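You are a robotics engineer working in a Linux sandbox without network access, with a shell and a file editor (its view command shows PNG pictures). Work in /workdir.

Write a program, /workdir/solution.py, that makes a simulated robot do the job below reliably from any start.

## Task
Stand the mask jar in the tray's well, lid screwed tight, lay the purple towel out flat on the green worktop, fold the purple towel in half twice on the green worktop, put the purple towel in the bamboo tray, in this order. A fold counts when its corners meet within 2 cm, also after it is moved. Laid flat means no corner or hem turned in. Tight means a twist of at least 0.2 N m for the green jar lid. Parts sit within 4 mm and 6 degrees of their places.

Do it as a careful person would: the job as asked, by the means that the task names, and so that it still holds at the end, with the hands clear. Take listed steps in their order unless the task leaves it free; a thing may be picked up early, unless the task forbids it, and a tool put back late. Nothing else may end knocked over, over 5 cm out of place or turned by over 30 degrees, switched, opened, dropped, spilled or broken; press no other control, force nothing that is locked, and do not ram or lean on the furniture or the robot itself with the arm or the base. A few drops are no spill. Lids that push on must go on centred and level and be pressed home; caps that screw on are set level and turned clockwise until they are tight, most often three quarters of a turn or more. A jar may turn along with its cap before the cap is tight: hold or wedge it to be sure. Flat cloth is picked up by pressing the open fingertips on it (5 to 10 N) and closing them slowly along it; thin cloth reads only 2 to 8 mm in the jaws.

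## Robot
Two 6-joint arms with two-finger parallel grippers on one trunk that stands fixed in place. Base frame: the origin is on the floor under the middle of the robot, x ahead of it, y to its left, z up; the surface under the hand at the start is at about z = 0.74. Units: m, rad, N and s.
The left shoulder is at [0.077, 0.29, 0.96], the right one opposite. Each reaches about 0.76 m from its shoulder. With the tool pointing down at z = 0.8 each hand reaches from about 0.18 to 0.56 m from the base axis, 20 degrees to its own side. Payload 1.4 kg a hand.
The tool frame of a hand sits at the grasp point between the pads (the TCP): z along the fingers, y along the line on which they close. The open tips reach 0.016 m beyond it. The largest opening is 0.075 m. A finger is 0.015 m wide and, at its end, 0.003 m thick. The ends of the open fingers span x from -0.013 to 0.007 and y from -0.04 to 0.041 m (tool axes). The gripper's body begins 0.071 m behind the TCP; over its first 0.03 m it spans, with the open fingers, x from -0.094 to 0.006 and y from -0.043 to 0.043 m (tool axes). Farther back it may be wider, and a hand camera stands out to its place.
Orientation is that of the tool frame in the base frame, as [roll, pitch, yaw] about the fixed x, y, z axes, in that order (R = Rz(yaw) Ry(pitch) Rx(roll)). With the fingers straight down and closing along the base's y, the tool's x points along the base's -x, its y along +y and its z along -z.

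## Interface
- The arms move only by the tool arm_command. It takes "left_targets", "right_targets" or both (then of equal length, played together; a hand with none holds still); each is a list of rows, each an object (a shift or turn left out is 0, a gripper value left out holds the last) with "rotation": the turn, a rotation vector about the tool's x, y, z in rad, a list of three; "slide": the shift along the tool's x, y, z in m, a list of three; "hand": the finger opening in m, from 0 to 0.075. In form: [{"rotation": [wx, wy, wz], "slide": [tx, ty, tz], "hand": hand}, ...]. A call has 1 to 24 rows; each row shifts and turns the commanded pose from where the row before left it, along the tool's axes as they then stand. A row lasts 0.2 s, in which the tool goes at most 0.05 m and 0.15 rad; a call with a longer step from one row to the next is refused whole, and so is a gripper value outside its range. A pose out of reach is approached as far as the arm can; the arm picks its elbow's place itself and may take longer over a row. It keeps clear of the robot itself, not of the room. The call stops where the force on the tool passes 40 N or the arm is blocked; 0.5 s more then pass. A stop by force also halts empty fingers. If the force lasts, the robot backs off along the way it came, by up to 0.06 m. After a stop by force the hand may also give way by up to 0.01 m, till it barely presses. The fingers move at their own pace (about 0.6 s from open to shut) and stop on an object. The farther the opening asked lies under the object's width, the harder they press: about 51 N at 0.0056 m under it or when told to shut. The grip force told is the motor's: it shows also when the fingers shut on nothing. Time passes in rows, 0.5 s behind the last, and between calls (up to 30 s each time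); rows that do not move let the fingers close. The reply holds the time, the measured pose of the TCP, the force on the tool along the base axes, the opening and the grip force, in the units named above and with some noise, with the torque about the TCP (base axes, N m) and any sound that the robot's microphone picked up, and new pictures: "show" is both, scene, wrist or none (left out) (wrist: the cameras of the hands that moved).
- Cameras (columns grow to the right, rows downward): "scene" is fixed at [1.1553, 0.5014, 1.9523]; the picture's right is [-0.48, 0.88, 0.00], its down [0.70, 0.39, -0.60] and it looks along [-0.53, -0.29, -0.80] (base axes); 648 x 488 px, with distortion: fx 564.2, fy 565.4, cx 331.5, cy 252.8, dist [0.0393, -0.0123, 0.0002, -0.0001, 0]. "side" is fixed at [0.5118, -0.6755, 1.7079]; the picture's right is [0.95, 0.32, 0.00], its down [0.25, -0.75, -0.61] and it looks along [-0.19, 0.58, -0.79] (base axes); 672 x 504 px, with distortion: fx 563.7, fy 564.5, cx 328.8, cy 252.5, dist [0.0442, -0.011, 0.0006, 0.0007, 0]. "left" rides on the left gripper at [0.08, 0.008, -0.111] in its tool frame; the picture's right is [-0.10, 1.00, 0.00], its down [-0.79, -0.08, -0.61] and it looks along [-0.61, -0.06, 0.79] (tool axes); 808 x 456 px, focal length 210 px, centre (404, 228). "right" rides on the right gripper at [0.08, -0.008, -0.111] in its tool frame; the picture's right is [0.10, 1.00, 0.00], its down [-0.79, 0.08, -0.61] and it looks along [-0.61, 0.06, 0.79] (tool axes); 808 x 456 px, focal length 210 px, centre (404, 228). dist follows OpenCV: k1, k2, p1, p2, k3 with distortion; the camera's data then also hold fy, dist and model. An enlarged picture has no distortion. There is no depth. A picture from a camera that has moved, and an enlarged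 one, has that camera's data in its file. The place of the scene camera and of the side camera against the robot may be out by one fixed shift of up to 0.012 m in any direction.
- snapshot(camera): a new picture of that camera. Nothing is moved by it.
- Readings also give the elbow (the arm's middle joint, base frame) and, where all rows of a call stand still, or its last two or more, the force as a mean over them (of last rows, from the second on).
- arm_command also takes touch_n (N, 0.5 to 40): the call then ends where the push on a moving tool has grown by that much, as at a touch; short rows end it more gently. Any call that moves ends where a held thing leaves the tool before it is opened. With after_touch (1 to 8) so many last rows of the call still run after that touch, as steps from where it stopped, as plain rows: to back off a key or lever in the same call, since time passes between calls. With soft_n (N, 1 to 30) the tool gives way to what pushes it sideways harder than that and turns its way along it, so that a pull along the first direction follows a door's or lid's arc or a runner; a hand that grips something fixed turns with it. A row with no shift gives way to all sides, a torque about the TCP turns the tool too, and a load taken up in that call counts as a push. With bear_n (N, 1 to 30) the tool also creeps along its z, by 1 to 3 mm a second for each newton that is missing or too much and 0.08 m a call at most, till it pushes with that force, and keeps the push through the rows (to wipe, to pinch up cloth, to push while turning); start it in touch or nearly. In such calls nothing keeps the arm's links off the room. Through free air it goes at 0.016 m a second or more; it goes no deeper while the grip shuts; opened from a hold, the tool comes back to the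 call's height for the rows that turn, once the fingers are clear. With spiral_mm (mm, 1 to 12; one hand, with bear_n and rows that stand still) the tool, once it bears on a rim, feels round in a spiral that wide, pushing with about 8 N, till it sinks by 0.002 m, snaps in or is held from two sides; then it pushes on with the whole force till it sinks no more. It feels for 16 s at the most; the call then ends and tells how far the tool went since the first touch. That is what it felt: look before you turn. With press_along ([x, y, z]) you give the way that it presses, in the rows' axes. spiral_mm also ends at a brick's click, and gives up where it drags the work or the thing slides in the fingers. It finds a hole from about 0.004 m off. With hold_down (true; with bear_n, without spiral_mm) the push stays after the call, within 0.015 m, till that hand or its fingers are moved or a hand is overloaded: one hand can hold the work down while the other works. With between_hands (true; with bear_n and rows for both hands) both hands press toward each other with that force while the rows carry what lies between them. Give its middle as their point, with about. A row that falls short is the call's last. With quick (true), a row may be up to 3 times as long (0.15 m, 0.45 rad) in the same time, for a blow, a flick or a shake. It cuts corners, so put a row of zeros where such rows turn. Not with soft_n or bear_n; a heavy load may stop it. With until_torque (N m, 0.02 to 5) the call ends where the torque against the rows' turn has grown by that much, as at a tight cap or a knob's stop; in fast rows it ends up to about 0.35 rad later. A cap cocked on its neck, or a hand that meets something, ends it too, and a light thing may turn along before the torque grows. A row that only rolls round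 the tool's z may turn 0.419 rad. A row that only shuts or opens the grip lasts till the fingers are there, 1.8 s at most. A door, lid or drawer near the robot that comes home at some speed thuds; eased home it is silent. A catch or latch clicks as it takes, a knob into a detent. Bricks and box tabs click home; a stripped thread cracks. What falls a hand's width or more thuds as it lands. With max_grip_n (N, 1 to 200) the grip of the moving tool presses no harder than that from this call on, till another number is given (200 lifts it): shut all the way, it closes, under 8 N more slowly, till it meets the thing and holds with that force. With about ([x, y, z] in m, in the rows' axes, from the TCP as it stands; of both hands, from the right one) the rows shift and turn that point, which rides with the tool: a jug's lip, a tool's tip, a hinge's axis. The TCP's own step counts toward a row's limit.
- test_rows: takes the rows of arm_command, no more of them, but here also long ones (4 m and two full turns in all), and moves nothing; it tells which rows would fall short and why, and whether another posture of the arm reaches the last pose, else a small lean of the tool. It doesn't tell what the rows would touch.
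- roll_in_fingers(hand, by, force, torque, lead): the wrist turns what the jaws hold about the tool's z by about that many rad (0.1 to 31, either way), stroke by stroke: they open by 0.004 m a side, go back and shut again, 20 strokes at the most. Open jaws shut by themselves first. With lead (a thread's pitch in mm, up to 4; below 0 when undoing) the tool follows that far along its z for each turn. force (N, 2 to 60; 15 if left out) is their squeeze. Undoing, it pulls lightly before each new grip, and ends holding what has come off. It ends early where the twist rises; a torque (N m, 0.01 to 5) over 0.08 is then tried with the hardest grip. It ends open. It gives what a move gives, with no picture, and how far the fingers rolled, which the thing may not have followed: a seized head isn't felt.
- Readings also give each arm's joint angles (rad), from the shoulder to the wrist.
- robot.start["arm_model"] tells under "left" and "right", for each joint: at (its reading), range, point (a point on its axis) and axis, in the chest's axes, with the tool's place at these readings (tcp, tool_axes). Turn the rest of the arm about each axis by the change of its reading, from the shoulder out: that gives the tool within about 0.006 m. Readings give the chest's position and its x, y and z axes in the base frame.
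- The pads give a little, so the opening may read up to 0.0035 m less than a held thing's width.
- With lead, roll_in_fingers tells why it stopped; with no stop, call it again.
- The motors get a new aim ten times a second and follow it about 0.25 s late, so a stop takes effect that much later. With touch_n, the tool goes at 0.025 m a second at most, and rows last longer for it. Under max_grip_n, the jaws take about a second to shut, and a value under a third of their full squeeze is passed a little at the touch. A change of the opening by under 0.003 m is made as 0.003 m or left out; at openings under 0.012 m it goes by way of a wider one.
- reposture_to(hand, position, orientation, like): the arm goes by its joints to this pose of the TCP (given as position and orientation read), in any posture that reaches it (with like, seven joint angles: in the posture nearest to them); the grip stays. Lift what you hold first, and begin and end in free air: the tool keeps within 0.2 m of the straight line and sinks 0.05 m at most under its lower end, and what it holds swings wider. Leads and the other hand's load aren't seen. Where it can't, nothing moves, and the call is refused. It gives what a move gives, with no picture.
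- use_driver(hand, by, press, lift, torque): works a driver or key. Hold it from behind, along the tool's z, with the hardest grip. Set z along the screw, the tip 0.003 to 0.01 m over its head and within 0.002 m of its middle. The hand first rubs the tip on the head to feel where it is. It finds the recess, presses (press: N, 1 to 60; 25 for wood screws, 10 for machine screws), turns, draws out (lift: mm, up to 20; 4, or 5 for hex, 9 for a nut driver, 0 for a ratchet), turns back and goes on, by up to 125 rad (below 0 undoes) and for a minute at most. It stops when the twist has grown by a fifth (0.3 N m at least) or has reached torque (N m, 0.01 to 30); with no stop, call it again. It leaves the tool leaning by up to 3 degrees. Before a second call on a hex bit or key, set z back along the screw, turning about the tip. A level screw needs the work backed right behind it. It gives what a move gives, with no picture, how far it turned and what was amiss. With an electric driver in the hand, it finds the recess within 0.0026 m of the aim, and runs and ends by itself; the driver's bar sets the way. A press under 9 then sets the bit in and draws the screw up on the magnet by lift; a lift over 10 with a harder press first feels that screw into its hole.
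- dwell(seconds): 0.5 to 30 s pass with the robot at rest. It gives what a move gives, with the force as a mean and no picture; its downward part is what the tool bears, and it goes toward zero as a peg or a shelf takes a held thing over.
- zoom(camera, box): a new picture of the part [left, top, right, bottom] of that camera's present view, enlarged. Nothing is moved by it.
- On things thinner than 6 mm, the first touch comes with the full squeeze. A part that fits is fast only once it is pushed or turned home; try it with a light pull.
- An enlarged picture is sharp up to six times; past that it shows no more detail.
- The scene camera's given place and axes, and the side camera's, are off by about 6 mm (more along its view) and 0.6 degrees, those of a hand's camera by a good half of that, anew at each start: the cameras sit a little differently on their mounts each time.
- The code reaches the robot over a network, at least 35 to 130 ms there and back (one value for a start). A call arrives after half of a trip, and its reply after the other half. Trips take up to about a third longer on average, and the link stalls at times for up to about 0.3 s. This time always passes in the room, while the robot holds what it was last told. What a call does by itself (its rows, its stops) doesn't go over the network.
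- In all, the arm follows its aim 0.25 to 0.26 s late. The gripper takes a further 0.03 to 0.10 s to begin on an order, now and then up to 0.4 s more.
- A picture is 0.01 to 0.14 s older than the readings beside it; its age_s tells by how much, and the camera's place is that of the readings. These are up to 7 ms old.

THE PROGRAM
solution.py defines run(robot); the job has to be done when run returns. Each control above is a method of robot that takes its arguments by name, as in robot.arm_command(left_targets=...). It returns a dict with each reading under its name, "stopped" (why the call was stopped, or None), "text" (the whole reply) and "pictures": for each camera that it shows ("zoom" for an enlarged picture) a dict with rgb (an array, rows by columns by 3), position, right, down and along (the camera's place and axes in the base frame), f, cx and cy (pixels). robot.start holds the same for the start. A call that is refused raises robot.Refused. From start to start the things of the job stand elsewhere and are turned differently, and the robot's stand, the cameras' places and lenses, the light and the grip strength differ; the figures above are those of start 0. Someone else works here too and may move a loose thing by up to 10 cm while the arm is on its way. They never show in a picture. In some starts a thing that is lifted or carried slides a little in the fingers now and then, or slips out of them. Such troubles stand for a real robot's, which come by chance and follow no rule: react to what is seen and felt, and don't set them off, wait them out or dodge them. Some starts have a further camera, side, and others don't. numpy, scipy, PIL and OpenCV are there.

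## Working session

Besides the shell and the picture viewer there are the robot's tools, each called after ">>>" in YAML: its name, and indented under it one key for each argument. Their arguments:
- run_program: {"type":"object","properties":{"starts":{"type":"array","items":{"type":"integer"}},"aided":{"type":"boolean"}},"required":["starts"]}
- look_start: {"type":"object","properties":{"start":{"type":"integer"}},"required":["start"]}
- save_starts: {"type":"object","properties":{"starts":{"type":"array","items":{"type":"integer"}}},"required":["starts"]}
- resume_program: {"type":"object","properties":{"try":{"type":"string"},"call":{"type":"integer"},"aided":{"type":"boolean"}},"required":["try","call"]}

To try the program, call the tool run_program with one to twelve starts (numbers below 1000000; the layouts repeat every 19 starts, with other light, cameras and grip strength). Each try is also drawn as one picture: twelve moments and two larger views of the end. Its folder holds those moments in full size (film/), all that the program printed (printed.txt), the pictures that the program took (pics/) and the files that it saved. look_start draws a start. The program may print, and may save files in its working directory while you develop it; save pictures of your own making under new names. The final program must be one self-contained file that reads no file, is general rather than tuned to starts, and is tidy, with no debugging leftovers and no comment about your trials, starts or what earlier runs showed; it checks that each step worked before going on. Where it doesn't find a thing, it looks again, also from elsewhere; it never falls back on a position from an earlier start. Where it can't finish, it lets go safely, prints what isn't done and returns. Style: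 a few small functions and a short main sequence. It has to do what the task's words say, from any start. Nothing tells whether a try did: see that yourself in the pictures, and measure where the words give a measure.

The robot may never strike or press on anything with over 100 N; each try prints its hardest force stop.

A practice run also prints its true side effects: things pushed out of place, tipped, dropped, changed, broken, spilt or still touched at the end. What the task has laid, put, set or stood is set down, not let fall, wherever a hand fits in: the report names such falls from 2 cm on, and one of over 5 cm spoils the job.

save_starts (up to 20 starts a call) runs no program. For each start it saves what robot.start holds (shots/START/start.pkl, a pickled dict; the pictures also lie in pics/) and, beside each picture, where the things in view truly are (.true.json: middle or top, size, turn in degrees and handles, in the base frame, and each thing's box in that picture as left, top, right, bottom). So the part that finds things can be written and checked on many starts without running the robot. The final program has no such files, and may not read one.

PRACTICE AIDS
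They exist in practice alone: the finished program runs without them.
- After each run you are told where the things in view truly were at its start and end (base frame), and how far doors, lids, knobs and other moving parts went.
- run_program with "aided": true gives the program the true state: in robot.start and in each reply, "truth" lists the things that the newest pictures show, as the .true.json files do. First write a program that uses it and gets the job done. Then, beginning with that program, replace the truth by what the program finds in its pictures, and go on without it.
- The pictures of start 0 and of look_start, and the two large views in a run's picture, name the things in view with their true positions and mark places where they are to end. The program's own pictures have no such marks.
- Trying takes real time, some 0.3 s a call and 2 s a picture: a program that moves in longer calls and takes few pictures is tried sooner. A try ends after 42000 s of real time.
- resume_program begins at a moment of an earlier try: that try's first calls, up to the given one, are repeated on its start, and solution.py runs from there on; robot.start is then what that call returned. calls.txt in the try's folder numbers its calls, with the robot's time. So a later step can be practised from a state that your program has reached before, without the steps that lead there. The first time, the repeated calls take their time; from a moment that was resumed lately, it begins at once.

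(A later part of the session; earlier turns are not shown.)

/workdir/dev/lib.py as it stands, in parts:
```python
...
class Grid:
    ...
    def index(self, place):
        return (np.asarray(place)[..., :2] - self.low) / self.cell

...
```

```bash
cd /workdir/dev; cat parts/e_towel.py; sed -n 28,58p parts/b_vision.py
```

```text
# ---------------------------------------------------------------- seeing and pinching the towel

LENGTH, WIDTH = 0.435, 0.275
STRIP, PACKET = np.array([0.143, 0.445]), np.array([0.145, 0.228])     # what the towel covers when folded once and twice
HOLLOW = np.array([0.261, 0.18])                                       # the inside of the tray's big compartment
LAYER = 0.003                   # how much higher the pressed fingertips stay for each layer of cloth
LAYING = [(0, 1.06), (0.02, 0.95), (0.25, 0.84), (0.5, 0.65), (0.75, 0.38),
          (1, 0.07)]            # the hands' way in laying the towel out, as shares of their travel and of the hanging length


class Shape:
    """The part of the worktop that the towel covers, as some views show it."""

    def __init__(self, body, views, height=0.004, grid=Grid(cell=0.0015)):
        towel = sum(grid.warp(view, is_towel(view) & view.clear, height) for view in views)
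        bare = sum(grid.warp(view, is_worktop(view) | is_tray(view), height) for view in views)
        mask = (towel > 0.5) & (towel > 2.5 * bare - 0.5) & (body.worktop.room(grid.points) > 0.006)
        self.grid, self.mask = grid, ndimage.binary_fill_holes(largest(ndimage.binary_opening(mask)))
        self.doubt = 4 * towel * bare / np.maximum(towel + bare, 1) ** 2
        self.points = grid.points[self.mask]
        self.outline = grid.points[self.mask & ~ndimage.binary_erosion(self.mask)]
        self.share = len(self.points) * grid.cell ** 2 / (LENGTH * WIDTH)
        if len(self.points) < 100:
            raise Failed("the towel was not found")

    def tip(self, way):
        """The point that lies farthest along a way."""
        reach = self.points @ toward(way)
        return self.points[(reach > reach.max() - 0.001) & (norm(self.points - self.points[reach.argmax()]) < 0.02)].mean(0)

    def bulk(self, tip, radius=0.05):
        """How wide the band round a tip is on which the views disagree: the thicker the cloth lies, the wider."""
        return self.doubt[norm(self.grid.points - tip) < radius].sum() * self.grid.cell ** 2 / (2 * radius)

    def size(self):
        return np.sort(norm(np.diff(box_round(self.outline)[:3], axis=0)))

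    def wedge(self, tip, radius=0.05):
        """The way from a tip into the cloth, and half the angle that the cloth fills there."""
        points = self.points[norm(self.points - tip) < radius]
        return heading(points.mean(0) - tip), len(points) * (self.grid.cell / radius) ** 2

    def inside(self, point, margin):
        """The nearest point that lies well within the cloth."""
        depth = ndimage.distance_transform_edt(self.mask) * self.grid.cell
        points = self.grid.points[depth >= min(margin, depth.max())]
        return points[norm(points - point).argmin()]

    def rectangle(self, size):
        """The corners and the turn of the rectangle of this size whose sides best follow the outline."""
        fits = []
        for angle in np.radians(np.arange(-90, 90, 2)):
            axes = turn([0, 0, angle])[:2, :2]
            local = self.outline @ axes
            for corner in CORNERS:
                middle = corner * (np.percentile(corner * local, 95, axis=0) - np.divide(size, 2))
                beyond = (abs(local - middle) - np.divide(size, 2)).max(1)
                score = np.exp(-(beyond / 0.012) ** 2).mean() - 2 * (beyond > 0.02).mean()
                fits.append((score, (middle + CORNERS * size / 2) @ axes.T, angle))
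        return max(fits, key=lambda fit: fit[0])[1:]

    def corner(self, way, near=0.035, far=0.1):
        """Where the two edges that run toward the tip along a way would meet."""
        tip = self.tip(way)
        offsets = self.outline - tip
        ring, side = (norm(offsets) > near) & (norm(offsets) < far), offsets @ toward(way + np.pi / 2) > 0
        normals, levels = [], []
        for points in self.outline[ring & side], self.outline[ring & ~side]:
            if len(points) < 10:
                return tip + 0.03 * toward(way)
            normals.append(np.linalg.svd(points - points.mean(0), full_matrices=False)[2][1])
            levels.append(normals[-1] @ points.mean(0))
        return np.linalg.lstsq(normals, levels, rcond=0.2)[0] if abs(np.dot(*normals)) < 0.5 else tip + 0.03 * toward(way)

    def survey(self):
        """For the towel spread out: its turn, its four tips, and how much is missing at each."""
        ideal, angle = self.rectangle((WIDTH, LENGTH))
        ways = angle + np.arctan2(*CORNERS.T[::-1])
        tips = np.array([self.tip(way) for way in ways])
        blunt = np.array([(self.corner(way) - tip) @ toward(way) for way, tip in zip(ways, tips)])
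        return angle, ideal, tips, np.maximum(blunt, norm(ideal - tips) - 0.025)


def see_towel(body, height=0.004):
    look_round(body)
    shape = Shape(body, body.views, height)
    trace("shape", shape, body.views)
    return shape


def holds_cloth(arm):
    return arm.gap > 0.0015


def postures(body, arm, points, yaw, slack=0.0, pitch=0.0):
    """The axes with which the hand can work at points of the worktop; first those nearest to a yaw and a pitch."""
    tries = [(abs(lean - pitch) + 0.8 * abs(swing), lean, yaw + swing) for lean in np.arange(-0.6, 0.81, 0.1)
             for swing in np.arange(-slack, slack + 0.01, 0.15)]
    for _, pitch, yaw in sorted(tries):
        axes = facing(yaw, pitch)
        if body.fits(arm, *((at(point + by * toward(outward(arm, point)), height), axes)
                            for point in np.reshape(points, (-1, 2)) for by, height in ((0.01, 0.05), (0, 0.018)))):
            yield axes


def reaching(body, arm, points, yaw, slack=0.0, pitch=0.0):
    return choose(postures(body, arm, points, yaw, slack, pitch), "reach the towel")


def fingertips(point, height, axes):
    """The tool's pose at which the middle between the fingertips lies at this height over a point."""
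    return at(point, height) - TIP * axes[:, 2], axes


def pressing(arm, point, axes, force, layers=1):
    return fingertips(point, 0.002 + LAYER * layers - arm.give(point, force), axes)


def press_on(body, spots, opening, force, layers=1):
    """Presses the open fingertips on the cloth at each hand's point and axes."""
    height = 0.002 + LAYER * layers
    body.travel({arm: fingertips(point, height + 0.025, axes) for arm, (point, axes) in spots.items()}, 0.1, hand=opening, rest=0)
    if body.move({arm: [fingertips(point, height + 0.012, axes), pressing(arm, point, axes, force, layers)]
                  for arm, (point, axes) in spots.items()}, step=0.015):
        raise Failed("a hand was stopped over the towel")


def shut_on(body, arms):
    body.grip(arms, 0, 30)
    trace("pinch", *arms)
    if not all(map(holds_cloth, arms)):
        raise Failed("the fingers missed the towel")


def pinch(body, spots, opening, force, layers=1):
    press_on(body, spots, opening, force, layers)
    shut_on(body, spots)


def lead(body, paths, **options):
    """Moves hands that hold the towel through their points, heights and axes."""
    stopped = body.move({arm: [fingertips(*one) for one in path] for arm, path in paths.items()}, **{"step": 0.025, **options})
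    if stopped or not ("hand" in options or all(map(holds_cloth, paths))):
        raise Failed("the towel was lost on the way")


def lay_down(body):
    """After a mishap: lays down what the hands still hold of the towel, and opens them."""
    for arm in body.arms:
        if arm.lost:
            body.renew_aim(arm)
    holding = [arm for arm in body.arms if holds_cloth(arm) and arm.gap < 0.025 and arm.pose[0][2] > TOP + 0.04]
    if holding:
        middle = work_place(body)
        body.move({arm: [raised(arm.aimed, 0.05), fingertips(middle + [0.03, arm.sign * 0.13], 0.12, facing()),
                         fingertips(middle + [0.08, arm.sign * 0.16], 0.015, facing())] for arm in holding}, step=0.025)
    body.grip(body.arms, OPEN)
    rest(body)


# ---------------------------------------------------------------- spreading the towel

def work_place(body):
    """Where the middle of the spread towel is to lie."""
    return np.array([max(0.275, body.worktop.near + 0.03) + WIDTH / 2, max(0.0, body.tray.middle[1] + 0.375)])


class Edge:
    """Two tips that are taken for the ends of one of the towel's edges. The hand from across the worktop takes the first."""

    def __init__(self, body, shape, tips):
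        self.middle, self.length = np.mean(tips, axis=0), norm(tips[0] - tips[1])
        first = body.left if self.middle[1] < work_place(body)[1] else body.right
        self.tips = dict(zip((first, body.other(first)), sorted(tips, key=lambda tip: norm(tip - first.points[0, :2]))))
        self.angle = wrap(heading(self.tips[body.left] - self.tips[body.right]) - np.pi / 2)
        self.side = np.sign((self.middle - shape.points.mean(0)) @ toward(self.angle))      # 1: far edge, -1: near edge
        self.kind = self.side if self.length > 0.31 else 0
        self.beyond = max(norm(tip - arm.points[0, :2]) for arm, tip in self.tips.items()) - 0.595      # the arms' reach
        self.slant = 0.9 * np.sign(self.angle - 0.2)        # how the hands are turned if they lay the towel out by a short edge


def likely_edge(body, shape):
    """The straight edge with the cleanest corners; one that has just failed to open the towel gives way to others."""
    tips = []
    for tip in sorted(map(shape.tip, np.radians(np.arange(0, 360, 15))), key=lambda tip: shape.wedge(tip)[1]):
        if all(norm(tip - other) > 0.04 for other, _ in tips):
            tips.append((tip, 5 * abs(shape.wedge(tip, 0.025)[1] - 1.05) + 1.4 * np.log(shape.bulk(tip) + 0.002)))
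    costs = {}
    for ends, flaws in (zip(*pair) for pair in combinations(tips, 2)):
        edge = Edge(body, shape, ends)
        excess = edge.length - (LENGTH if edge.kind else WIDTH) - 0.005
        crooked = norm(np.linspace(*ends, 20)[:, None] - shape.outline).min(1).mean()
        repeats = sum(kind == edge.kind and abs(share - shape.share) < 0.06 for share, kind in body.tried[-4:])
        gain = abs(edge.kind) * (12 * max(0, shape.share - 0.6) - 0.3 * edge.side)
        costs[edge] = sum(flaws) + max(-14 * excess, 290 * excess) + 55 * crooked + 2.5 * repeats + 2 * (edge.beyond > 0) - gain
    return choose(sorted(costs, key=costs.get), "take the towel")


def grip_spot(body, shape, arm, tip, side, slant):
    """Where, and with which axes, a hand pinches a tip as an end of the far (1) or near (-1) edge."""
    inward, half = shape.wedge(tip)
    swing = arm.sign * side * min(half, 0.9)
    point = tip + 0.037 * toward(inward + 0.44 * swing)
    trace("grip", point, wrap(inward + swing + arm.sign * np.pi / 2 - slant))
    return point, reaching(body, arm, point, wrap(inward + swing + arm.sign * np.pi / 2 - slant), slack=1.8)


def slide(body, shape, point, shift):
    """Presses on the towel near a point and slides it by a shift."""
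    point, layers = shape.inside(point, 0.035), 1 / max(shape.share, 0.3)
    arm = body.left if (point + shift / 2)[1] > 0 else body.right
    axes = reaching(body, arm, [point, point + shift], outward(arm, point), slack=0.6)
    press_on(body, {arm: (point, axes)}, 0.05, 6, layers)
    body.go(arm, *(pressing(arm, one, axes, 6, layers) for one in np.linspace(point, point + shift, 5)), step=0.02)
    trace("slid", point, shift, arm)


def take_edge(body, shape, edge, slant):
    """Pinches both ends of an edge; where the hands lack room, the first one draws its end aside. Gives how far apart they are."""
    (first, tip), (second, other) = edge.tips.items()
    point, axes = grip_spot(body, shape, first, tip, edge.side, slant)
    pinch(body, {first: (point, axes)}, 0.045, 8)
    if first.sign * (point - other)[1] < 0.22:
        aside = first.sign * toward(np.clip(edge.angle, -0.5, 0.5) + np.pi / 2)
        point = np.clip(other + aside * (edge.length - 0.025 if edge.length > 0.22 else 0.34), [0.3, -1], [0.53, 1])
        lead(body, {first: [(first.aimed[0][:2], 0.04, axes), (point, 0.04, facing())]})
        body.travel({second: (at(other + [0, second.sign * 0.05], 0.18), facing())}, rest=2)
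        way, shape = shape.wedge(other)[0] + np.pi, Shape(body, [look(body, second)], grid=Grid(other - 0.17, other + 0.17, 0.0015))
        other = shape.tip(way)
        trace("shape", shape, [look(body, second)])
    other, axes = grip_spot(body, shape, second, other, edge.side, slant)
    pinch(body, {second: (other, axes)}, 0.045, 8)
    return norm(point - other)


def stretch(body, y, apart):
    """Lifts the towel, and moves the hands apart till the edge between them is taut; gives how far apart they are then."""
    apart = np.clip(apart - 0.04, 0.17, 0.38)
    lead(body, {arm: [(arm.aimed[0][:2], 0.06, arm.aimed[1]), ([0.42, y + arm.sign * apart / 2], 0.2, facing())] for arm in body.arms})
    for apart in np.arange(apart, 0.42, 0.02):
        lead(body, {arm: [([0.4, y + arm.sign * apart / 2], 0.29, facing())] for arm in body.arms}, rest=2)
        lag = sum(arm.sign * (arm.aimed[0] - arm.pose[0])[1] for arm in body.arms)
        if lag > 0.018:
            break
    trace("stretch", apart, lag, body.left.gap, body.right.gap)
    return apart - lag + 0.008


def lay_along(body, start, end, hang, across, stroke):
    """Lets the towel hang over one place and lays it toward another. across leads from these to the left hand.
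    As they open, the fingers stroke the corners flat, outward and by stroke."""
    for steps in LAYING[:1], LAYING[1:]:
        lead(body, {arm: [(start + by * (end - start) + arm.sign * across, share * hang, facing()) for by, share in steps]
                    for arm in body.arms}, step=0.04, rest=3)
    body.move({arm: [pressing(arm, end + arm.sign * across, facing(), 3)] for arm in body.arms}, step=0.01)
    body.move({arm: [pressing(arm, end + arm.sign * 1.15 * across + stroke, facing(), 3)] for arm in body.arms},
              step=0.005, hand=(0.004, 0.06))


def lay_out(body, shape, edge):
    """Lifts the towel by an edge and lays it down, drawing it on a little so that nothing stays tucked under."""
    x, y = work_place(body)
    half = stretch(body, y, take_edge(body, shape, edge, edge.slant * (0.22 < edge.length < 0.31))) / 2
    if half < 0.135:
        leftward = edge.side * edge.slant > 0
        start, end = np.c_[[0.35, 0.4], (y - 0.25, min(0.29, y + 0.22)) if leftward else (0.32, y - 0.15)]
        lay_along(body, start, end, 0.39, half * toward(edge.slant + np.pi / 2), 0.025 * unit(end - start))
    else:
        start, end = np.c_[(x - 0.155, x + 0.17) if edge.side > 0 else (0.65, x - 0.125), [y, y]]
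        lay_along(body, start, end, 0.26, np.array([0, half]), 0)


def fetch(body, shape):
    """Lifts the towel off the tray and lays it on the worktop."""
    arm, place = body.right, work_place(body)
    point = shape.inside(place - [0.1, 0], 0.03)
    pinch(body, {arm: (point, reaching(body, arm, point, 0, slack=1.2))}, 0.045, 8, layers=4)
    lead(body, {arm: [(point, 0.1, facing()), (point + [0.03, 0], 0.36, facing()), (place - [0.05, 0], 0.3, facing()),
                      (place + [-0.03, 0.1], 0.04, facing(0.8, 0.4))]})
    body.grip([arm], OPEN)


def lies_flat(body, shape):
    """Whether the towel lies where it is to be folded, with no corner or hem turned in."""
    if shape.share < 0.995 - 0.005 * min(3, sum(share > 0.97 for share, _ in body.tried)):
        return False
    angle, ideal, _, missing = shape.survey()
    trace("survey", angle, missing, ideal.mean(0) - work_place(body))
    return missing.max() < 0.011 and abs(angle) < 0.2 and norm(ideal.mean(0) - work_place(body) - [0.025, 0]) < 0.055


def spread_step(body, shape):
    """Takes the step that brings the towel nearer to lying flat. A heap is first taken by its two far tips."""
    if (body.tray.outside(shape.points) < 0).mean() > 0.15:
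        return fetch(body, shape)
    heap = shape.share < 0.45 and not body.tried
    edge = Edge(body, shape, [shape.tip(np.pi / 4), shape.tip(-np.pi / 4)]) if heap else likely_edge(body, shape)
    trace("edge", edge.length, edge.angle, edge.side, edge.beyond)
    if edge.beyond > 0:
        point = edge.middle + 0.05 * unit(shape.points.mean(0) - edge.middle)
        return slide(body, shape, point, min(edge.beyond + 0.05, 0.2) * unit([0.25, 0] - edge.middle))
    body.tried.append((shape.share, edge.kind))
    return lay_out(body, shape, edge)

    @cached_property
    def tint(self):
        """Chroma against the worktop's."""
        return chroma(self.rgb) - self.arm.colour

    def pixels(self, points):
        seen = (np.asarray(points, float) - self.place) @ self.axes
        return self.centre + self.focal * seen[..., :2] / np.maximum(seen[..., 2:], 1e-3)

    def rays(self, pixels):
        flat = (np.asarray(pixels, float) - self.centre) / self.focal
        return np.concatenate([flat, np.ones_like(flat[..., :1])], -1) @ self.axes.T

    def ground(self, pixels, height=0.0):
        rays = self.rays(pixels)
        return self.place[:2] + rays[..., :2] * (TOP + height - self.place[2]) / rays[..., 2:]

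    def beside_hand(self):
        mask = np.ones(self.rgb.shape[:2], np.uint8)
        cv2.fillPoly(mask, [np.round(self.centre + self.focal * HAND_OUTLINE).astype(np.int32)], 0)
        return mask

    def beside_frame(self):
        """Where the robot's own frame doesn't hide the worktop."""
        rays = self.rays(np.moveaxis(np.indices(self.rgb.shape[:2])[::-1], 0, -1))
        drop = max(self.place[2] - TOP - 0.05, 0)
        return (self.place[0] - BAR - 0.005) * -rays[..., 2] + drop * rays[..., 0] > 0

    @cached_property
    def clear(self):
```

```bash
cd /workdir/dev; cat exp76.py; cat L.sh; cat mo.py; cat util.py; ls ../runs | tail -14
```

```text
Q=dict(cycles=3)
def peer(b,arm,c,view,tipz,name,top=.8,dist=.21):
    for p in np.arange(top,-.31,-.1):
        for dy in sorted(np.arange(-.8,.81,.2),key=abs):
            if .1<abs(dy)<.5: continue
            axes=facing(view+dy,p);h=tipz+.127*np.cos(p)-.08*np.sin(p);pose=(at(c-dist*toward(view),h)-axes@CAMERA,axes)
            if arm.reaches(pose,raised(pose,.1)) and b.fits(arm,raised(pose,.1),pose):
                b.travel({arm:pose},0.07,hand=OPEN,rest=2)
                v=look(b,arm,[at(c+.035*k,z) for k in CORNERS for z in(0,.04)]);name=f'{name}_{b.robot.n}';keep(name,v);cv2.imwrite(name+'.png',v.rgb[::-1,::-1,::-1])
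                pickle.dump((c,fresh(b)[TR['ord']]),open(name+'.true','wb'));return
    say(name,'no reach')
def lay(b,tag):
    c=fresh(b)[TR['ord']];say(b.robot.n,'LAY',tag,np.round((c-TOP*UP)*1e3).astype(int).tolist());return c
def cycle(b):
    def spread_(b):
        TR['shape']=shape=see_towel(b)
        if lies_flat(b,shape): return True
        spread_step(b,shape)
    if not persist(b,spread_,lay_down,14): return
    trace('FLAT');d=fresh(b)[:,:2];TR['ord']=[np.argmax(d@k) for k in([1,1],[-1,1],[-1,-1],[1,-1])]
    first_fold(b,TR['shape']);b.folds=1;c=lay(b,'F1')
    second_fold(b,see_towel(b,.008));b.folds,b.closed=2,np.pi;c=lay(b,'F2');rest(b)
    for v in(-.4,-.8,-1.2): peer(b,b.left,c[:,:2].mean(0),v,.02,'f2')
    for i in range(4):
        shape=see_towel(b,.015)
        if norm(shape.points.mean(0)-b.tray.hollow)<.06: break
        stow_step(b,shape)
    else: return
    lay(b,'IN');square_against_wall(b,shape,b.tray.left,.09);c=lay(b,'SQ');shape=see_towel(b,.015);square_against_wall(b,shape,-b.tray.along,.125);c=lay(b,'SQ2');shape=see_towel(b,.015);say('size',shape.size()*1e3)
    c=c[:,:2].mean(0)
    peer(b,b.right,c,-2.95,.06,'ta',.6);peer(b,b.right,c,-2.45,.06,'tb',.3);peer(b,b.right,c,-1.95,.06,'tc',.1,.17)
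PATHS=[dict(c1=.135),dict(c1=.137),dict(c1=.133)]
_t9=trace
def trace(tag,*a):
    b=TR['b']
    if tag=='creases':
        say(b.robot.n,tag,[round((find_corner(b,m,a[0][m],m.sign*.785,.005)-find_corner(b,m,a[0][m]-WIDTH/2*a[1],m.sign*2.6,.006))@a[1]*1e3,1).item() for m in b.arms])
    elif tag=='creases2':
        c=find_corner(b,b.right,a[0],.95,.013,.035);say(b.robot.n,tag,round((c-find_corner(b,b.right,c-[0,LENGTH/2],-1.2,.015))[1]*1e3,1),tw(b))
    elif tag=='crease': say(b.robot.n,tag,np.array(a)*1e3)
    elif tag=='crease2': say(b.robot.n,tag,np.r_[a[0],a[1]]*1e3,a[2])
    else: _t9(tag,*a)
def run(robot):
    import traceback
    t=time.time();b=begin(robot);k=Q.get('k',int(abs(b.left.errors[1])*1e6))
    if not b.tight: say('JAR DONE',persist(b,jar_step,put_back,16))
    for i in range(Q['cycles']):
        P2.update(PATHS[(k+i)%3],slack=(.001,.004)[(k//3+i)%2]);say(b.robot.n,'PARAMS',(k+i)%3,P2)
        try: cycle(b)
        except Failed as e:
            say('CYCLE FAILED',e)
            with suppress(Failed): lay_down(b)
        except Exception: say(traceback.format_exc());break
        b.folds=0;b.tried=[]
        if b.robot.n>720: break
    say('wall',time.time()-t,b.reply['t'])
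r=$(ls /workdir/runs | tail -1); grep -v -E " z[-0-9]|^from" /workdir/runs/$r/dev.txt | cut -c1-200; [ $# -gt 0 ] && python3 /workdir/dev/mo.py $r "$@"; date +%H:%M
import sys
from util import *
run=sys.argv[1];cols=int(sys.argv[2]);w=int(sys.argv[3])
import glob
def path(n):
    r,n=n.split('/') if '/' in n else (run,n)
    return glob.glob(f'/workdir/runs/{r}*/{n}.png')[0]
ims=[cv2.imread(path(n))[...,::-1] for n in sys.argv[4:]]
montage(ims,cols,'/workdir/pics/m.png',size=(w,w*ims[0].shape[0]//ims[0].shape[1]))
import json,pickle,numpy as np,cv2
def load(i): return pickle.load(open(f'/workdir/shots/{i}/start.pkl','rb'))
def truth(i):
    d={}
    for c in ['scene','side','left','right']:
        try: t=json.load(open(f'/workdir/shots/{i}/pics/000_{c}.true.json'))
        except FileNotFoundError: continue
        for k in t['things']: d.setdefault(k['name'],k)
    return d
def proj(p,X):
    X=np.atleast_2d(np.asarray(X,float))-np.asarray(p['position'])
    x=X@np.asarray(p['right']);y=X@np.asarray(p['down']);z=X@np.asarray(p['along'])
    x=x/z;y=y/z
    if 'dist' in p:
        k1,k2,p1,p2,k3=p['dist'];r=x*x+y*y;s=1+k1*r+k2*r*r+k3*r**3
        x,y=x*s+2*p1*x*y+p2*(r+2*x*x),y*s+p1*(r+2*y*y)+2*p2*x*y
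    u=np.c_[p['cx']+p['f']*x,p['cy']+p.get('fy',p['f'])*y]
    u[z<0.01]=np.nan
    return u
def montage(ims,cols,path,size=None):
    if size: ims=[cv2.resize(i,size,interpolation=cv2.INTER_AREA) for i in ims]
    H=max(i.shape[0] for i in ims);W=max(i.shape[1] for i in ims)
    rows=(len(ims)+cols-1)//cols
    m=np.zeros((H*rows,W*cols,3),np.uint8)
    for j,i in enumerate(ims):
        if i.ndim==2: i=np.dstack([i]*3)
        m[(j//cols)*H:(j//cols)*H+i.shape[0],(j%cols)*W:(j%cols)*W+i.shape[1]]=i
    cv2.imwrite(path,m[:,:,::-1])
def lview(path):
    import lib
    d=pickle.load(open(path,'rb'));v=lib.View.__new__(lib.View);v.__dict__.update(d);return v

def lviews(path):
    import lib
    out=[]
    for d in pickle.load(open(path,'rb')):
        v=lib.View.__new__(lib.View);v.__dict__.update(d);out.append(v)
    return out
def lstate(run,n=8):
    import lib
    st=pickle.load(open(f'/workdir/runs/{run}/state_{n}.pkl','rb'));b=lib.Body.__new__(lib.Body)
    b.left,b.right=b.arms=lib.Arm.__new__(lib.Arm),lib.Arm.__new__(lib.Arm)
    for a,d in zip(b.arms,st['arms']): a.__dict__.update(d)
    b.worktop=lib.Worktop(st['top']);b.truth=st['truth'];c,mid,yaw=st['extra']['gauge']
    def mine(p):
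        p=np.array(p,float);o=p.copy();o[...,:2]=(p[...,:2]-c+mid)@lib.turn([0,0,yaw])[:2,:2].T;return o
    b.mine=mine;return b

import types
def fix(v):
    v.arm=types.SimpleNamespace(side=v.arm,colour=v.colour);v.focal=float(np.ravel(v.focal)[0]);return v
_lv,_lvs=lview,lviews
lview=lambda p:fix(_lv(p))
def lviews(p):
    import lib
    vs=[fix(v) for v in _lvs(p)]
    if p.endswith('/views.pkl'):
      for s in('left','right'):
        c=lib.worktop_colour([v for v in vs if v.arm.side==s])
        for v in vs:
            if v.arm.side==s: v.arm.colour=c
      vs.sort(key=lambda v:v.arm.side)
    return vs
112_start9
113_start9
114_start0
114_start12
114_start13
114_start16
114_start17
114_start18
114_start21
114_start22
114_start24
114_start25
114_start30
114_start8
```

```bash
cd /workdir/dev; cat > lay.py <<'E'
import sys,glob,re,numpy as np,ast
from itertools import combinations
def spread(c): return max(np.hypot(*(c[i,:2]-c[j,:2])) for i,j in combinations(range(4),2))
def parse(run):
    out=[]
    for d in sorted(glob.glob(f'/workdir/runs/{run}_start*'),key=lambda s:int(s.split('start')[1])):
        cur=None
        for l in open(d+'/dev.txt'):
            if 'PARAMS' in l: cur=dict(d=d.split('/')[-1],P=ast.literal_eval(l[l.index('{'):]),n=int(l.split()[0]),cr=[],cr2=[]);out.append(cur)
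            if cur is None: continue
            m=re.search(r'^(\d+) LAY (\w+) (.*)',l)
            if m: cur[m[2]]=np.array(ast.literal_eval(m[3]),float);cur['n'+m[2]]=int(m[1])
            if ' creases ' in l: cur['creases']=l.split('creases')[1].strip()
            if ' creases2 ' in l: cur['creases2']=l.split('creases2')[1].split()[0]
            if ' beyond' in l: cur['beyond']=l.split('beyond')[1].split()[0]
            if 'CYCLE FAILED' in l: cur['fail']=l.strip()[13:]
            if l.startswith('size'): cur['size']=l[5:].strip()
    return out
if __name__=='__main__':
  for c in parse(sys.argv[1]):
    s=f"{c['d'][9:]:>3}@{c['n']:<3} {c['P']['c1']*1e3:.0f} {c['P']['slack']*1e3:.0f} "
    f=lambda v:'(%3d,%3d)'%tuple(v[:2])
    if 'F1' in c: p=c['F1'];s+=f"{c.get('creases')} L{f(p[1]-p[0])} R{f(p[2]-p[3])} "
    if 'F2' in c: p=c['F2'];s+=f"| {c.get('creases2')} s{f(p[1]-p[0])} t{f(p[2]-p[0])} u{f(p[3]-p[0])} "
    s+=' '.join(f"{k}={spread(c[k]):.0f}" for k in('F2','IN','SQ','SQ2') if k in c)
    print(s,c.get('fail',''))
E
python3 lay.py 114
```

```text
  0@136 133 1 [135.9, 130.6] L(  5,  5) R( 10, 15)  the towel isn't where it was seen
  0@316 135 4 [133.1, 138.1] L(  9, -8) R(  1, 11) | 213.0 s(  7, -6) t( 18, -8) u( 24,-18) F2=30 IN=31 SQ=30 SQ2=29 
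  0@577 137 1 [135.7, 133.9] L(  0,  4) R(  3, 10)  the towel was not found
  8@137 137 1 [137.1, 137.4] L( -6,  4) R(  1, 12) | 215.0 s( -5,  5) t(  7,  1) u(-14,-13) F2=25 IN=23 SQ=23 SQ2=24 the right hand can't reach [ 0.4 -0.2  0.8]
  8@333 133 4 [133.4, 136.3] L( -1, -2) R(  3, 16) | 222.6 s(  0, -2) t(  8, -7) u(  8, -8) F2=11 IN=19 SQ=19 SQ2=19 the right hand can't reach [ 0.4 -0.2  0.8]
  8@594 135 1 [134.2, 136.9] L( -3,  1) R(  2, 12)  the towel isn't where it was seen
 12@203 133 1 [137.2, 132.7] L(  4,  6) R(  8, 12) | 218.9 s(  5,  6) t( 10,  1) u( 12, -7) F2=15 IN=16 SQ=16 SQ2=16 the right hand can't reach [ 0.3 -0.1  0.8]
 12@423 135 4  
 12@697 137 1 [136.3, 133.9] L( -1,  3) R(  7, 16) | 215.4 s( -1,  3) t(  2,  5) u(  6, -9) F2=15 IN=29 SQ=30 SQ2=31 the right hand can't reach [ 0.3 -0.2  0.8]
 13@141 135 4 [135.5, 135.8] L(  3, -7) R(  1,  9) | 217.9 s(  2, -6) t( 18, -9) u(-16,-43) F2=48 IN=28 SQ=29 SQ2=29 
 13@469 137 1 [136.7, 136.7] L( -6,  2) R( -3, 14)  the towel isn't where it was seen
 13@682 133 4 [134.4, 133.2] L(  4,  3) R(  8, 18)  the towel isn't where it was seen
 16@140 135 1  a hand was stopped over the towel
 16@208 137 4  a hand was stopped over the towel
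 16@226 133 1 [135.3, 132.8] L(  8,  0) R(  9, 16) | 225.6 s( 10,  0) t( 20, -8) u( 10, -7) F2=22 IN=18 SQ=18 SQ2=18 the right hand can't reach [ 0.3 -0.1  0.8]
 17@156 135 1 [133.7, 131.0] L(  0,  4) R( 11, 20) | 216.3 s( -1,  5) t( 11,  3) u(  9, -7) F2=16 IN=21 SQ=19 SQ2=18 the right hand can't reach [ 0.3 -0.1  0.8]
 17@439 137 4 [135.6, 137.5] L( -8, -3) R( -2, 17) | 214.8 s( -5, -2) t( 21, -8) u( 26,-14) F2=33 IN=45 SQ=44 SQ2=44 the right hand can't reach [ 0.3 -0.2  0.8]
 17@687 133 1 [136.8, 134.0] L(  1,  7) R(  8, 13) | 219.1 s(  0,  6) t( 15, -2) u( 18,-14) F2=27 IN=23 SQ=21 SQ2=22 the right hand can't reach [ 0.3 -0.2  0.8]
 18@173 135 4 [134.4, 132.5] L( -2,  3) R(  7, 18) | 218.9 s( -1,  3) t( 12, -1) u( -3,-11) F2=18 IN=17 SQ=19 SQ2=20 the right hand can't reach [ 0.3 -0.1  0.8]
 18@369 137 1 [136.3, 139.9] L( -4,  6) R( -4,  5) | 218.2 s( -2,  2) t(  8,  5) u( 17,-11) F2=23 IN=26 SQ=25 SQ2=26 
 18@594 133 4 [133.9, 137.3] L(  8,  4) R( 10,  9) | 218.9 s(  8,  4) t( 22, -1) u( 19,-13) F2=23 IN=23 SQ=24 SQ2=23 the right hand can't reach [ 0.3 -0.2  0.8]
 21@154 133 1 [136.0, 130.9] L(  0,  4) R( 13, 17)  the towel isn't where it was seen
 21@308 135 4 [135.8, 135.8] L( -5,  4) R(  6, 15) | 220.9 s( -5,  4) t( 13,  3) u( 10,  1) F2=18 IN=22 SQ=22 SQ2=23 
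 21@566 137 1 [135.9, 131.9] L(-10,  8) R( 11, 18)  the towel isn't where it was seen
 22@155 133 1 [136.4, 131.5] L(  1,  4) R( 12, 13)  the towel isn't where it was seen
 22@356 135 4 [135.2, 136.5] L( -9, -2) R( -6, 13) | 214.8 s( -7, -2) t( 16, -3) u( 30,-13) F2=39 IN=37 SQ=35 SQ2=34 
 22@679 137 1  
 24@136 133 1 [131.8, 130.4] L( 20,  1) R( 10, 12) | 220.5 s( 20,  1) t( 27, -6) u( 26,-15) F2=30 IN=19 SQ=16 SQ2=16 
 24@350 135 4 [135.3, 134.2] L( -8,  0) R(  4, 19) | 219.7 s( -3,  1) t( 11, -1) u(  3, -4) F2=14 IN=14 SQ=14 SQ2=14 
 24@675 137 1 [135.7, 137.8] L( -3,  4) R( -4, 12) | 216.9 s(  1,  4) t( 10,  2) u( 11, -6) F2=14 IN=17 SQ=16 SQ2=16 
 25@139 135 4 [136.3, 130.8] L( -2,  6) R(  7, 19)  the towel isn't where it was seen
 25@292 137 1 [136.3, 137.6] L( -7,  0) R( -9,  8) | 213.9 s( -5,  1) t(  1, -4) u( 16,-15) F2=26 IN=35 SQ=35 SQ2=34 
 25@542 133 4  
 30@156 135 4 [134.4, 137.5] L( -2,  1) R( -1, 17) | 214.8 s(  0,  1) t(  9,  7) u( 16, -5) F2=17 IN=26 SQ=24 SQ2=24 
 30@398 137 1 [136.6, 137.1] L( -7,  1) R( -3, 14) | 211.8 s( -6,  2) t(  7, 10) u( 16, -4) F2=23 IN=26 SQ=23 SQ2=24 
 30@621 133 4 [135.6, 131.9] L(  0,  2) R(  9, 13) | 213.9 s(  0,  3) t( 14,  9) u(  8, -1) F2=17 IN=16 SQ=17 SQ2=17 
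```

```bash
cd /workdir/dev; cat > e2.py <<'E'
from lay import *
np.set_printoptions(linewidth=200,precision=1,suppress=True)
C=[c for c in parse('114') if 'SQ2' in c]
for k in('F2','IN','SQ','SQ2'):
    A=np.array([(c[k][1:,:2]-c[k][0,:2]).ravel() for c in C]);print(k,np.median(A,0),A.std(0))
for c in C: print(c['d'][9:],c['n'],*[(c[k][1:,:2]-c[k][0,:2]).ravel().astype(int) for k in('F2','IN','SQ')],c['SQ'][:,2].astype(int),c['size'])
E
python3 e2.py
```

```text
F2 [ -0.5   2.   11.5  -1.   11.5 -10. ] [ 6.2  3.3  6.3  5.6 11.4  8.5]
IN [ -2.  -14.5  -3.   -1.5   7.5   5. ] [ 2.8  8.2  4.4  9.6  6.7 11.3]
SQ [ -2.  -15.5  -3.   -3.    8.5   4. ] [2.5 8.3 4.2 9.1 6.5 9.9]
SQ2 [ -1.5 -15.   -2.   -3.    9.    5. ] [2.4 8.3 3.9 9.5 6.1 9.9]
0 316 [  7  -6  18  -8  24 -18] [ 0  1  4 18 14 28] [ 1  1  4 17 14 26] [ 9 14 17 22] [153.3 226. ]
8 137 [ -5   5   7   1 -14 -13] [ -6 -14  -8  -3  12   0] [ -4 -17  -7  -4  13  -1] [ 8 14 18 26] [154.5 229.6]
8 333 [ 0 -2  8 -7  8 -8] [ -3 -19   0  -5  -1  -2] [ -3 -19   0  -5   0  -3] [ 8 14 18 25] [152.8 221.8]
12 203 [ 5  6 10  1 12 -7] [-6 -7 -5 -2  5  4] [-6 -7 -4 -3  6  4] [ 8 14 23 28] [151.8 225.3]
12 697 [-1  3  2  5  6 -9] [ -1 -29  -2 -24  11 -15] [ -1 -30  -3 -26  11 -14] [ 8 14 19 29] [157.  224.4]
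13 141 [  2  -6  18  -9 -16 -43] [  1 -13  -2   3  22   6] [  1 -13   0   1  24   5] [10 14 16 30] [150.8 226.2]
16 226 [10  0 20 -8 10 -7] [-6  4 -1 16  7 17] [-6  3 -1 15  7 15] [ 8 17 18 27] [149.6 223.6]
17 156 [-1  5 11  3  9 -7] [ -4 -13  -6  -2   9   3] [ -3 -13  -6  -3   8   2] [ 8 14 21 34] [152.  227.3]
17 439 [ -5  -2  21  -8  26 -14] [ -1 -20   2  18   7  24] [  0 -21   4  15   9  22] [ 9 14 12 11] [160.5 222.6]
17 687 [  0   6  15  -2  18 -14] [  0 -10   3   1  16   7] [ -1 -11   2   0  14   4] [ 9 14 19 28] [154.5 222.5]
18 173 [ -1   3  12  -1  -3 -11] [  1 -17   2  -4  15  -8] [ -1 -17  -1  -4  14  -5] [10 14 20 30] [155.3 225.3]
18 369 [ -2   2   8   5  17 -11] [ -4 -21  -8  -8   3   4] [ -3 -21  -8  -8   4   3] [ 8 15 20 29] [155.6 226.7]
18 594 [  8   4  22  -1  19 -13] [-5 -1 -6 12 10 16] [-4 -1 -3  8 14 15] [ 8 14 17 29] [154.7 230.2]
21 308 [-5  4 13  3 10  1] [ -6 -21 -11  -3  -7  -2] [ -5 -21 -10  -4  -5  -3] [ 8 12 12 25] [151.7 228.2]
22 356 [ -7  -2  16  -3  30 -13] [  5 -19  -4   0   7  18] [  5 -21  -3  -2   8  14] [ 8 14 13 10] [161.5 225.8]
24 136 [ 20   1  27  -6  26 -15] [-1  2  0  7 14 13] [-1  2  0  5 13  9] [ 8 14 20 26] [148.2 224.1]
24 350 [-3  1 11 -1  3 -4] [ -2 -14  -1  -1   0 -12] [ -3 -14  -2  -2   0  -9] [ 9 14 19 31] [154.5 222. ]
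24 675 [ 1  4 10  2 11 -6] [ -2 -17  -4 -11   9  -5] [ -2 -15  -4  -8   9  -3] [ 9 16 23 32] [157.5 225. ]
25 292 [ -5   1   1  -4  16 -15] [ -3 -15  -1  -8   8  18] [ -2 -16   0  -9  11  16] [ 9 14 21 14] [156.3 223.5]
30 156 [ 0  1  9  7 16 -5] [  0 -13  -9  -5   3  13] [  0 -13  -9  -6   7  10] [ 8 14 19 21] [149.1 229.5]
30 398 [-6  2  7 10 16 -4] [ -3 -17 -12  -1  -3   9] [ -3 -17 -12  -2  -3   6] [ 8 14 17 26] [147.2 229.5]
30 621 [ 0  3 14  9  8 -1] [  0 -15  -4   0   2  -5] [ -2 -17  -5  -3   4  -5] [11 14 16 28] [145.5 228.1]
```

```bash
cd /workdir/dev; ls ../runs/114_start{24,30,18}/ | grep -E "^(f2|ta|tb|tc).*png" | tr '\n' ' '; for s in 0 8 13 21 22 25; do echo; echo == $s; grep -B7 "CYCLE FAILED the towel isn" ../runs/114_start$s/dev.txt | cut -c1-170; done
```

```text
f2_308.png f2_312.png f2_316.png f2_528.png f2_532.png f2_536.png f2_750.png f2_754.png f2_758.png ta_365.png ta_585.png ta_807.png tb_589.png tc_593.png f2_284.png f2_288.png f2_292.png f2_609.png f2_613.png f2_617.png f2_894.png f2_898.png f2_902.png ta_341.png ta_666.png ta_951.png tb_345.png tb_670.png tb_955.png tc_349.png tc_674.png tc_959.png f2_332.png f2_336.png f2_340.png f2_554.png f2_558.png f2_562.png f2_859.png f2_863.png f2_867.png ta_389.png ta_611.png ta_916.png tb_393.png tb_615.png tb_920.png tc_397.png tc_620.png tc_925.png 
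== 0
300 held at [475, -6] along [25, 30, -11, -45] across [-1, -6, -11, 18] z [3, 17, 60, 34] spread 79
302 open at [486, 11] along [9, 14, -9, -14] across [10, 5, -13, -3] z [3, 16, 36, 46] spread 29
304 pinch r [425 -5 47] [0.32 -0.51 -0.06] Fz 0.6 gap 4.9
307 corner r [486.  29.] seen-true [(0, -1.0, 39.3), (2, 9.9, 9.3), (3, 4.9, 4.3)]
309 corner r [ 508. -205.] seen-true []
309 crease2 [233.8 -63.2 -47.5] [[487 -11 54] [477 -29 63] [476 19 3] [481 24 17]] open 0.26 top 70
312 corner r [518.  16.] seen-true [(0, 27.1, 9.6), (1, 37.2, 21.6), (2, 42.1, -6.4), (3, 38.1, -12.4)]
CYCLE FAILED the towel isn't where it was seen

== 8
791 held at [459, 30] along [-11, -54, 31, 33] across [-1, 29, -16, -12] z [60, 39, 3, 12] spread 97
793 open at [474, 46] along [-13, -20, 15, 18] across [0, -3, -1, 3] z [41, 47, 3, 12] spread 37
795 pinch r [410 27 45] [0.38 -0.42 -0.1] Fz 0.5 gap 4.5
798 corner r [472.  66.] seen-true [(0, -2.3, 3.3), (1, 1.7, 2.2), (2, 11.1, 40.1)]
800 corner r [ 494. -165.] seen-true []
800 crease2 [230.9 -64.4 -54.1] [[474 63 3] [470 64 12] [461 26 53] [462 14 62]] open 0.27 top 70
803 corner r [506.  48.] seen-true [(0, 31.7, -15.5), (1, 35.7, -16.6), (2, 39.0, 11.4), (3, 37.1, 22.4)]
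CYCLE FAILED the towel isn't where it was seen

== 13
662 FOLD1 top-bottom R/L [-3, 14] z [5, 15] [-6, 2] z [6, 21] at [472, -219] [459, 214]
663 LAY F1 [[465, 212, 6], [459, 214, 21], [469, -205, 15], [472, -219, 5]]
666 shape 0.520 [[459 214 21] [465 212 6] [472 -219 5] [469 -205 15]] open 0.52 top 24
669 corner r [ 470. -216.] seen-true [(2, -1.4, 3.3), (3, 1.6, -10.7)]
  ! 672 arm_command ['stopped in row 1 (right hand): the force on the tool passed its limit at 50 N (the readings are from after the stop); the commanded pose is now the 
672 pinch r [423 -221 21] [0.17 0.08 0.03] Fz 2.0 gap 43.4
675 corner r [467.  74.] seen-true []
CYCLE FAILED the towel isn't where it was seen
--
899 held at [471, -21] along [-4, -43, 22, 25] across [-21, 33, -4, -8] z [39, 59, 3, 18] spread 79
901 open at [483, -7] along [-6, -16, 9, 12] across [-9, -3, 8, 3] z [26, 43, 3, 16] spread 29
903 pinch r [425 -27 42] [0.27 -0.56 -0.04] Fz -0.3 gap 5.3
906 corner r [482.   8.] seen-true [(0, 9.3, 6.9), (1, 5.3, 2.9), (2, 1.3, 41.9)]
908 corner r [ 492. -226.] seen-true []
908 crease2 [233.6 -60.4 -47.9] [[473 1 3] [477 5 17] [480 -34 57] [476 -58 61]] open 0.27 top 75
911 corner r [516.  -3.] seen-true [(0, 43.1, -4.1), (1, 39.1, -8.1), (2, 30.1, 11.9)]
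CYCLE FAILED the towel isn't where it was seen

== 21
292 held at [470, -11] along [25, 28, -5, -47] across [-10, -10, -14, 34] z [3, 16, 47, 51] spread 86
294 open at [482, 4] along [10, 14, -9, -14] across [3, 3, -8, 2] z [3, 16, 30, 38] spread 28
296 pinch r [423 -17 43] [0.29 -0.54 -0.05] Fz 0.1 gap 5.1
299 corner r [483.  20.] seen-true [(0, 2.0, 42.9), (2, 3.9, 5.9), (3, 4.9, 1.9)]
301 corner r [ 487. -212.] seen-true []
301 crease2 [231.8 -62.3 -50.1] [[481 -23 59] [474 -41 62] [479 14 3] [478 18 15]] open 0.26 top 81
304 corner r [517.   5.] seen-true [(0, 33.8, 11.8), (2, 37.7, -10.2), (3, 37.7, -14.2)]
CYCLE FAILED the towel isn't where it was seen
--
721 held at [478, -12] along [-4, -51, 23, 31] across [-4, 15, -10, 0] z [43, 37, 3, 6] spread 84
723 open at [480, 4] along [-13, -17, 11, 19] across [-1, 10, -9, 0] z [42, 53, 3, 6] spread 37
725 pinch r [417 -21 39] [0.3 -0.53 -0.04] Fz -1.0 gap 5.1
728 corner r [475.  23.] seen-true [(0, -12.6, 7.9), (1, -3.7, -0.2)]
730 corner r [ 503. -209.] seen-true []
730 crease2 [231.3 -58.6 -55.5] [[487 15 3] [479 23 6] [473 -25 64] [467 -39 70]] open 0.28 top 82
733 corner r [509.   3.] seen-true [(0, 21.2, -11.5), (1, 30.2, -19.5), (2, 30.3, 10.5), (3, 36.3, 22.5)]
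CYCLE FAILED the towel isn't where it was seen

== 22
340 held at [481, 49] along [23, 27, -18, -31] across [0, -3, -8, 11] z [3, 16, 54, 38] spread 60
342 open at [477, 56] along [15, 19, -15, -19] across [-2, -4, -14, 21] z [3, 16, 48, 35] spread 45
344 pinch r [423 43 45] [0.44 -0.36 -0.13] Fz 0.9 gap 4.0
347 corner r [487.  78.] seen-true [(0, 6.2, 39.6), (2, 8.2, 7.5), (3, 6.2, 3.6)]
349 corner r [ 496. -157.] seen-true []
349 crease2 [234.8 -65.9 -49.7] [[481 39 49] [447 24 51] [479 71 3] [481 75 17]] open 0.26 top 67
352 corner r [521.  62.] seen-true [(0, 34.1, 9.2), (2, 41.0, -8.8), (3, 39.0, -13.8)]
CYCLE FAILED the towel isn't where it was seen

== 25
276 held at [460, -2] along [27, 33, -13, -47] across [-11, -8, -10, 29] z [3, 17, 51, 48] spread 89
278 open at [470, 11] along [14, 20, -12, -22] across [-1, 1, -7, 7] z [3, 16, 32, 38] spread 42
280 pinch r [411 -5 42] [0.32 -0.5 -0.05] Fz -0.2 gap 4.6
283 corner r [474.  36.] seen-true [(0, 9.3, 41.5), (2, 2.4, 10.5), (3, 5.4, 4.5)]
285 corner r [ 486. -204.] seen-true []
285 crease2 [239.7 -64.7 -53.9] [[464 -6 51] [453 -22 54] [471 25 3] [468 31 17]] open 0.26 top 71
288 corner r [508.  21.] seen-true [(0, 40.2, 1.0), (2, 36.3, -5.0), (3, 39.3, -11.0)]
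CYCLE FAILED the towel isn't where it was seen
```

```bash
cd /workdir/dev; python3 mo.py 114_start24 3 520 f2_284 f2_288 f2_292 f2_609 f2_613 f2_617 ta_341 tb_345 tc_349 ta_666 tb_670 tc_674 114_start30/ta_611 114_start30/tb_615 114_start30/tc_620
```

```text
(no output)
```

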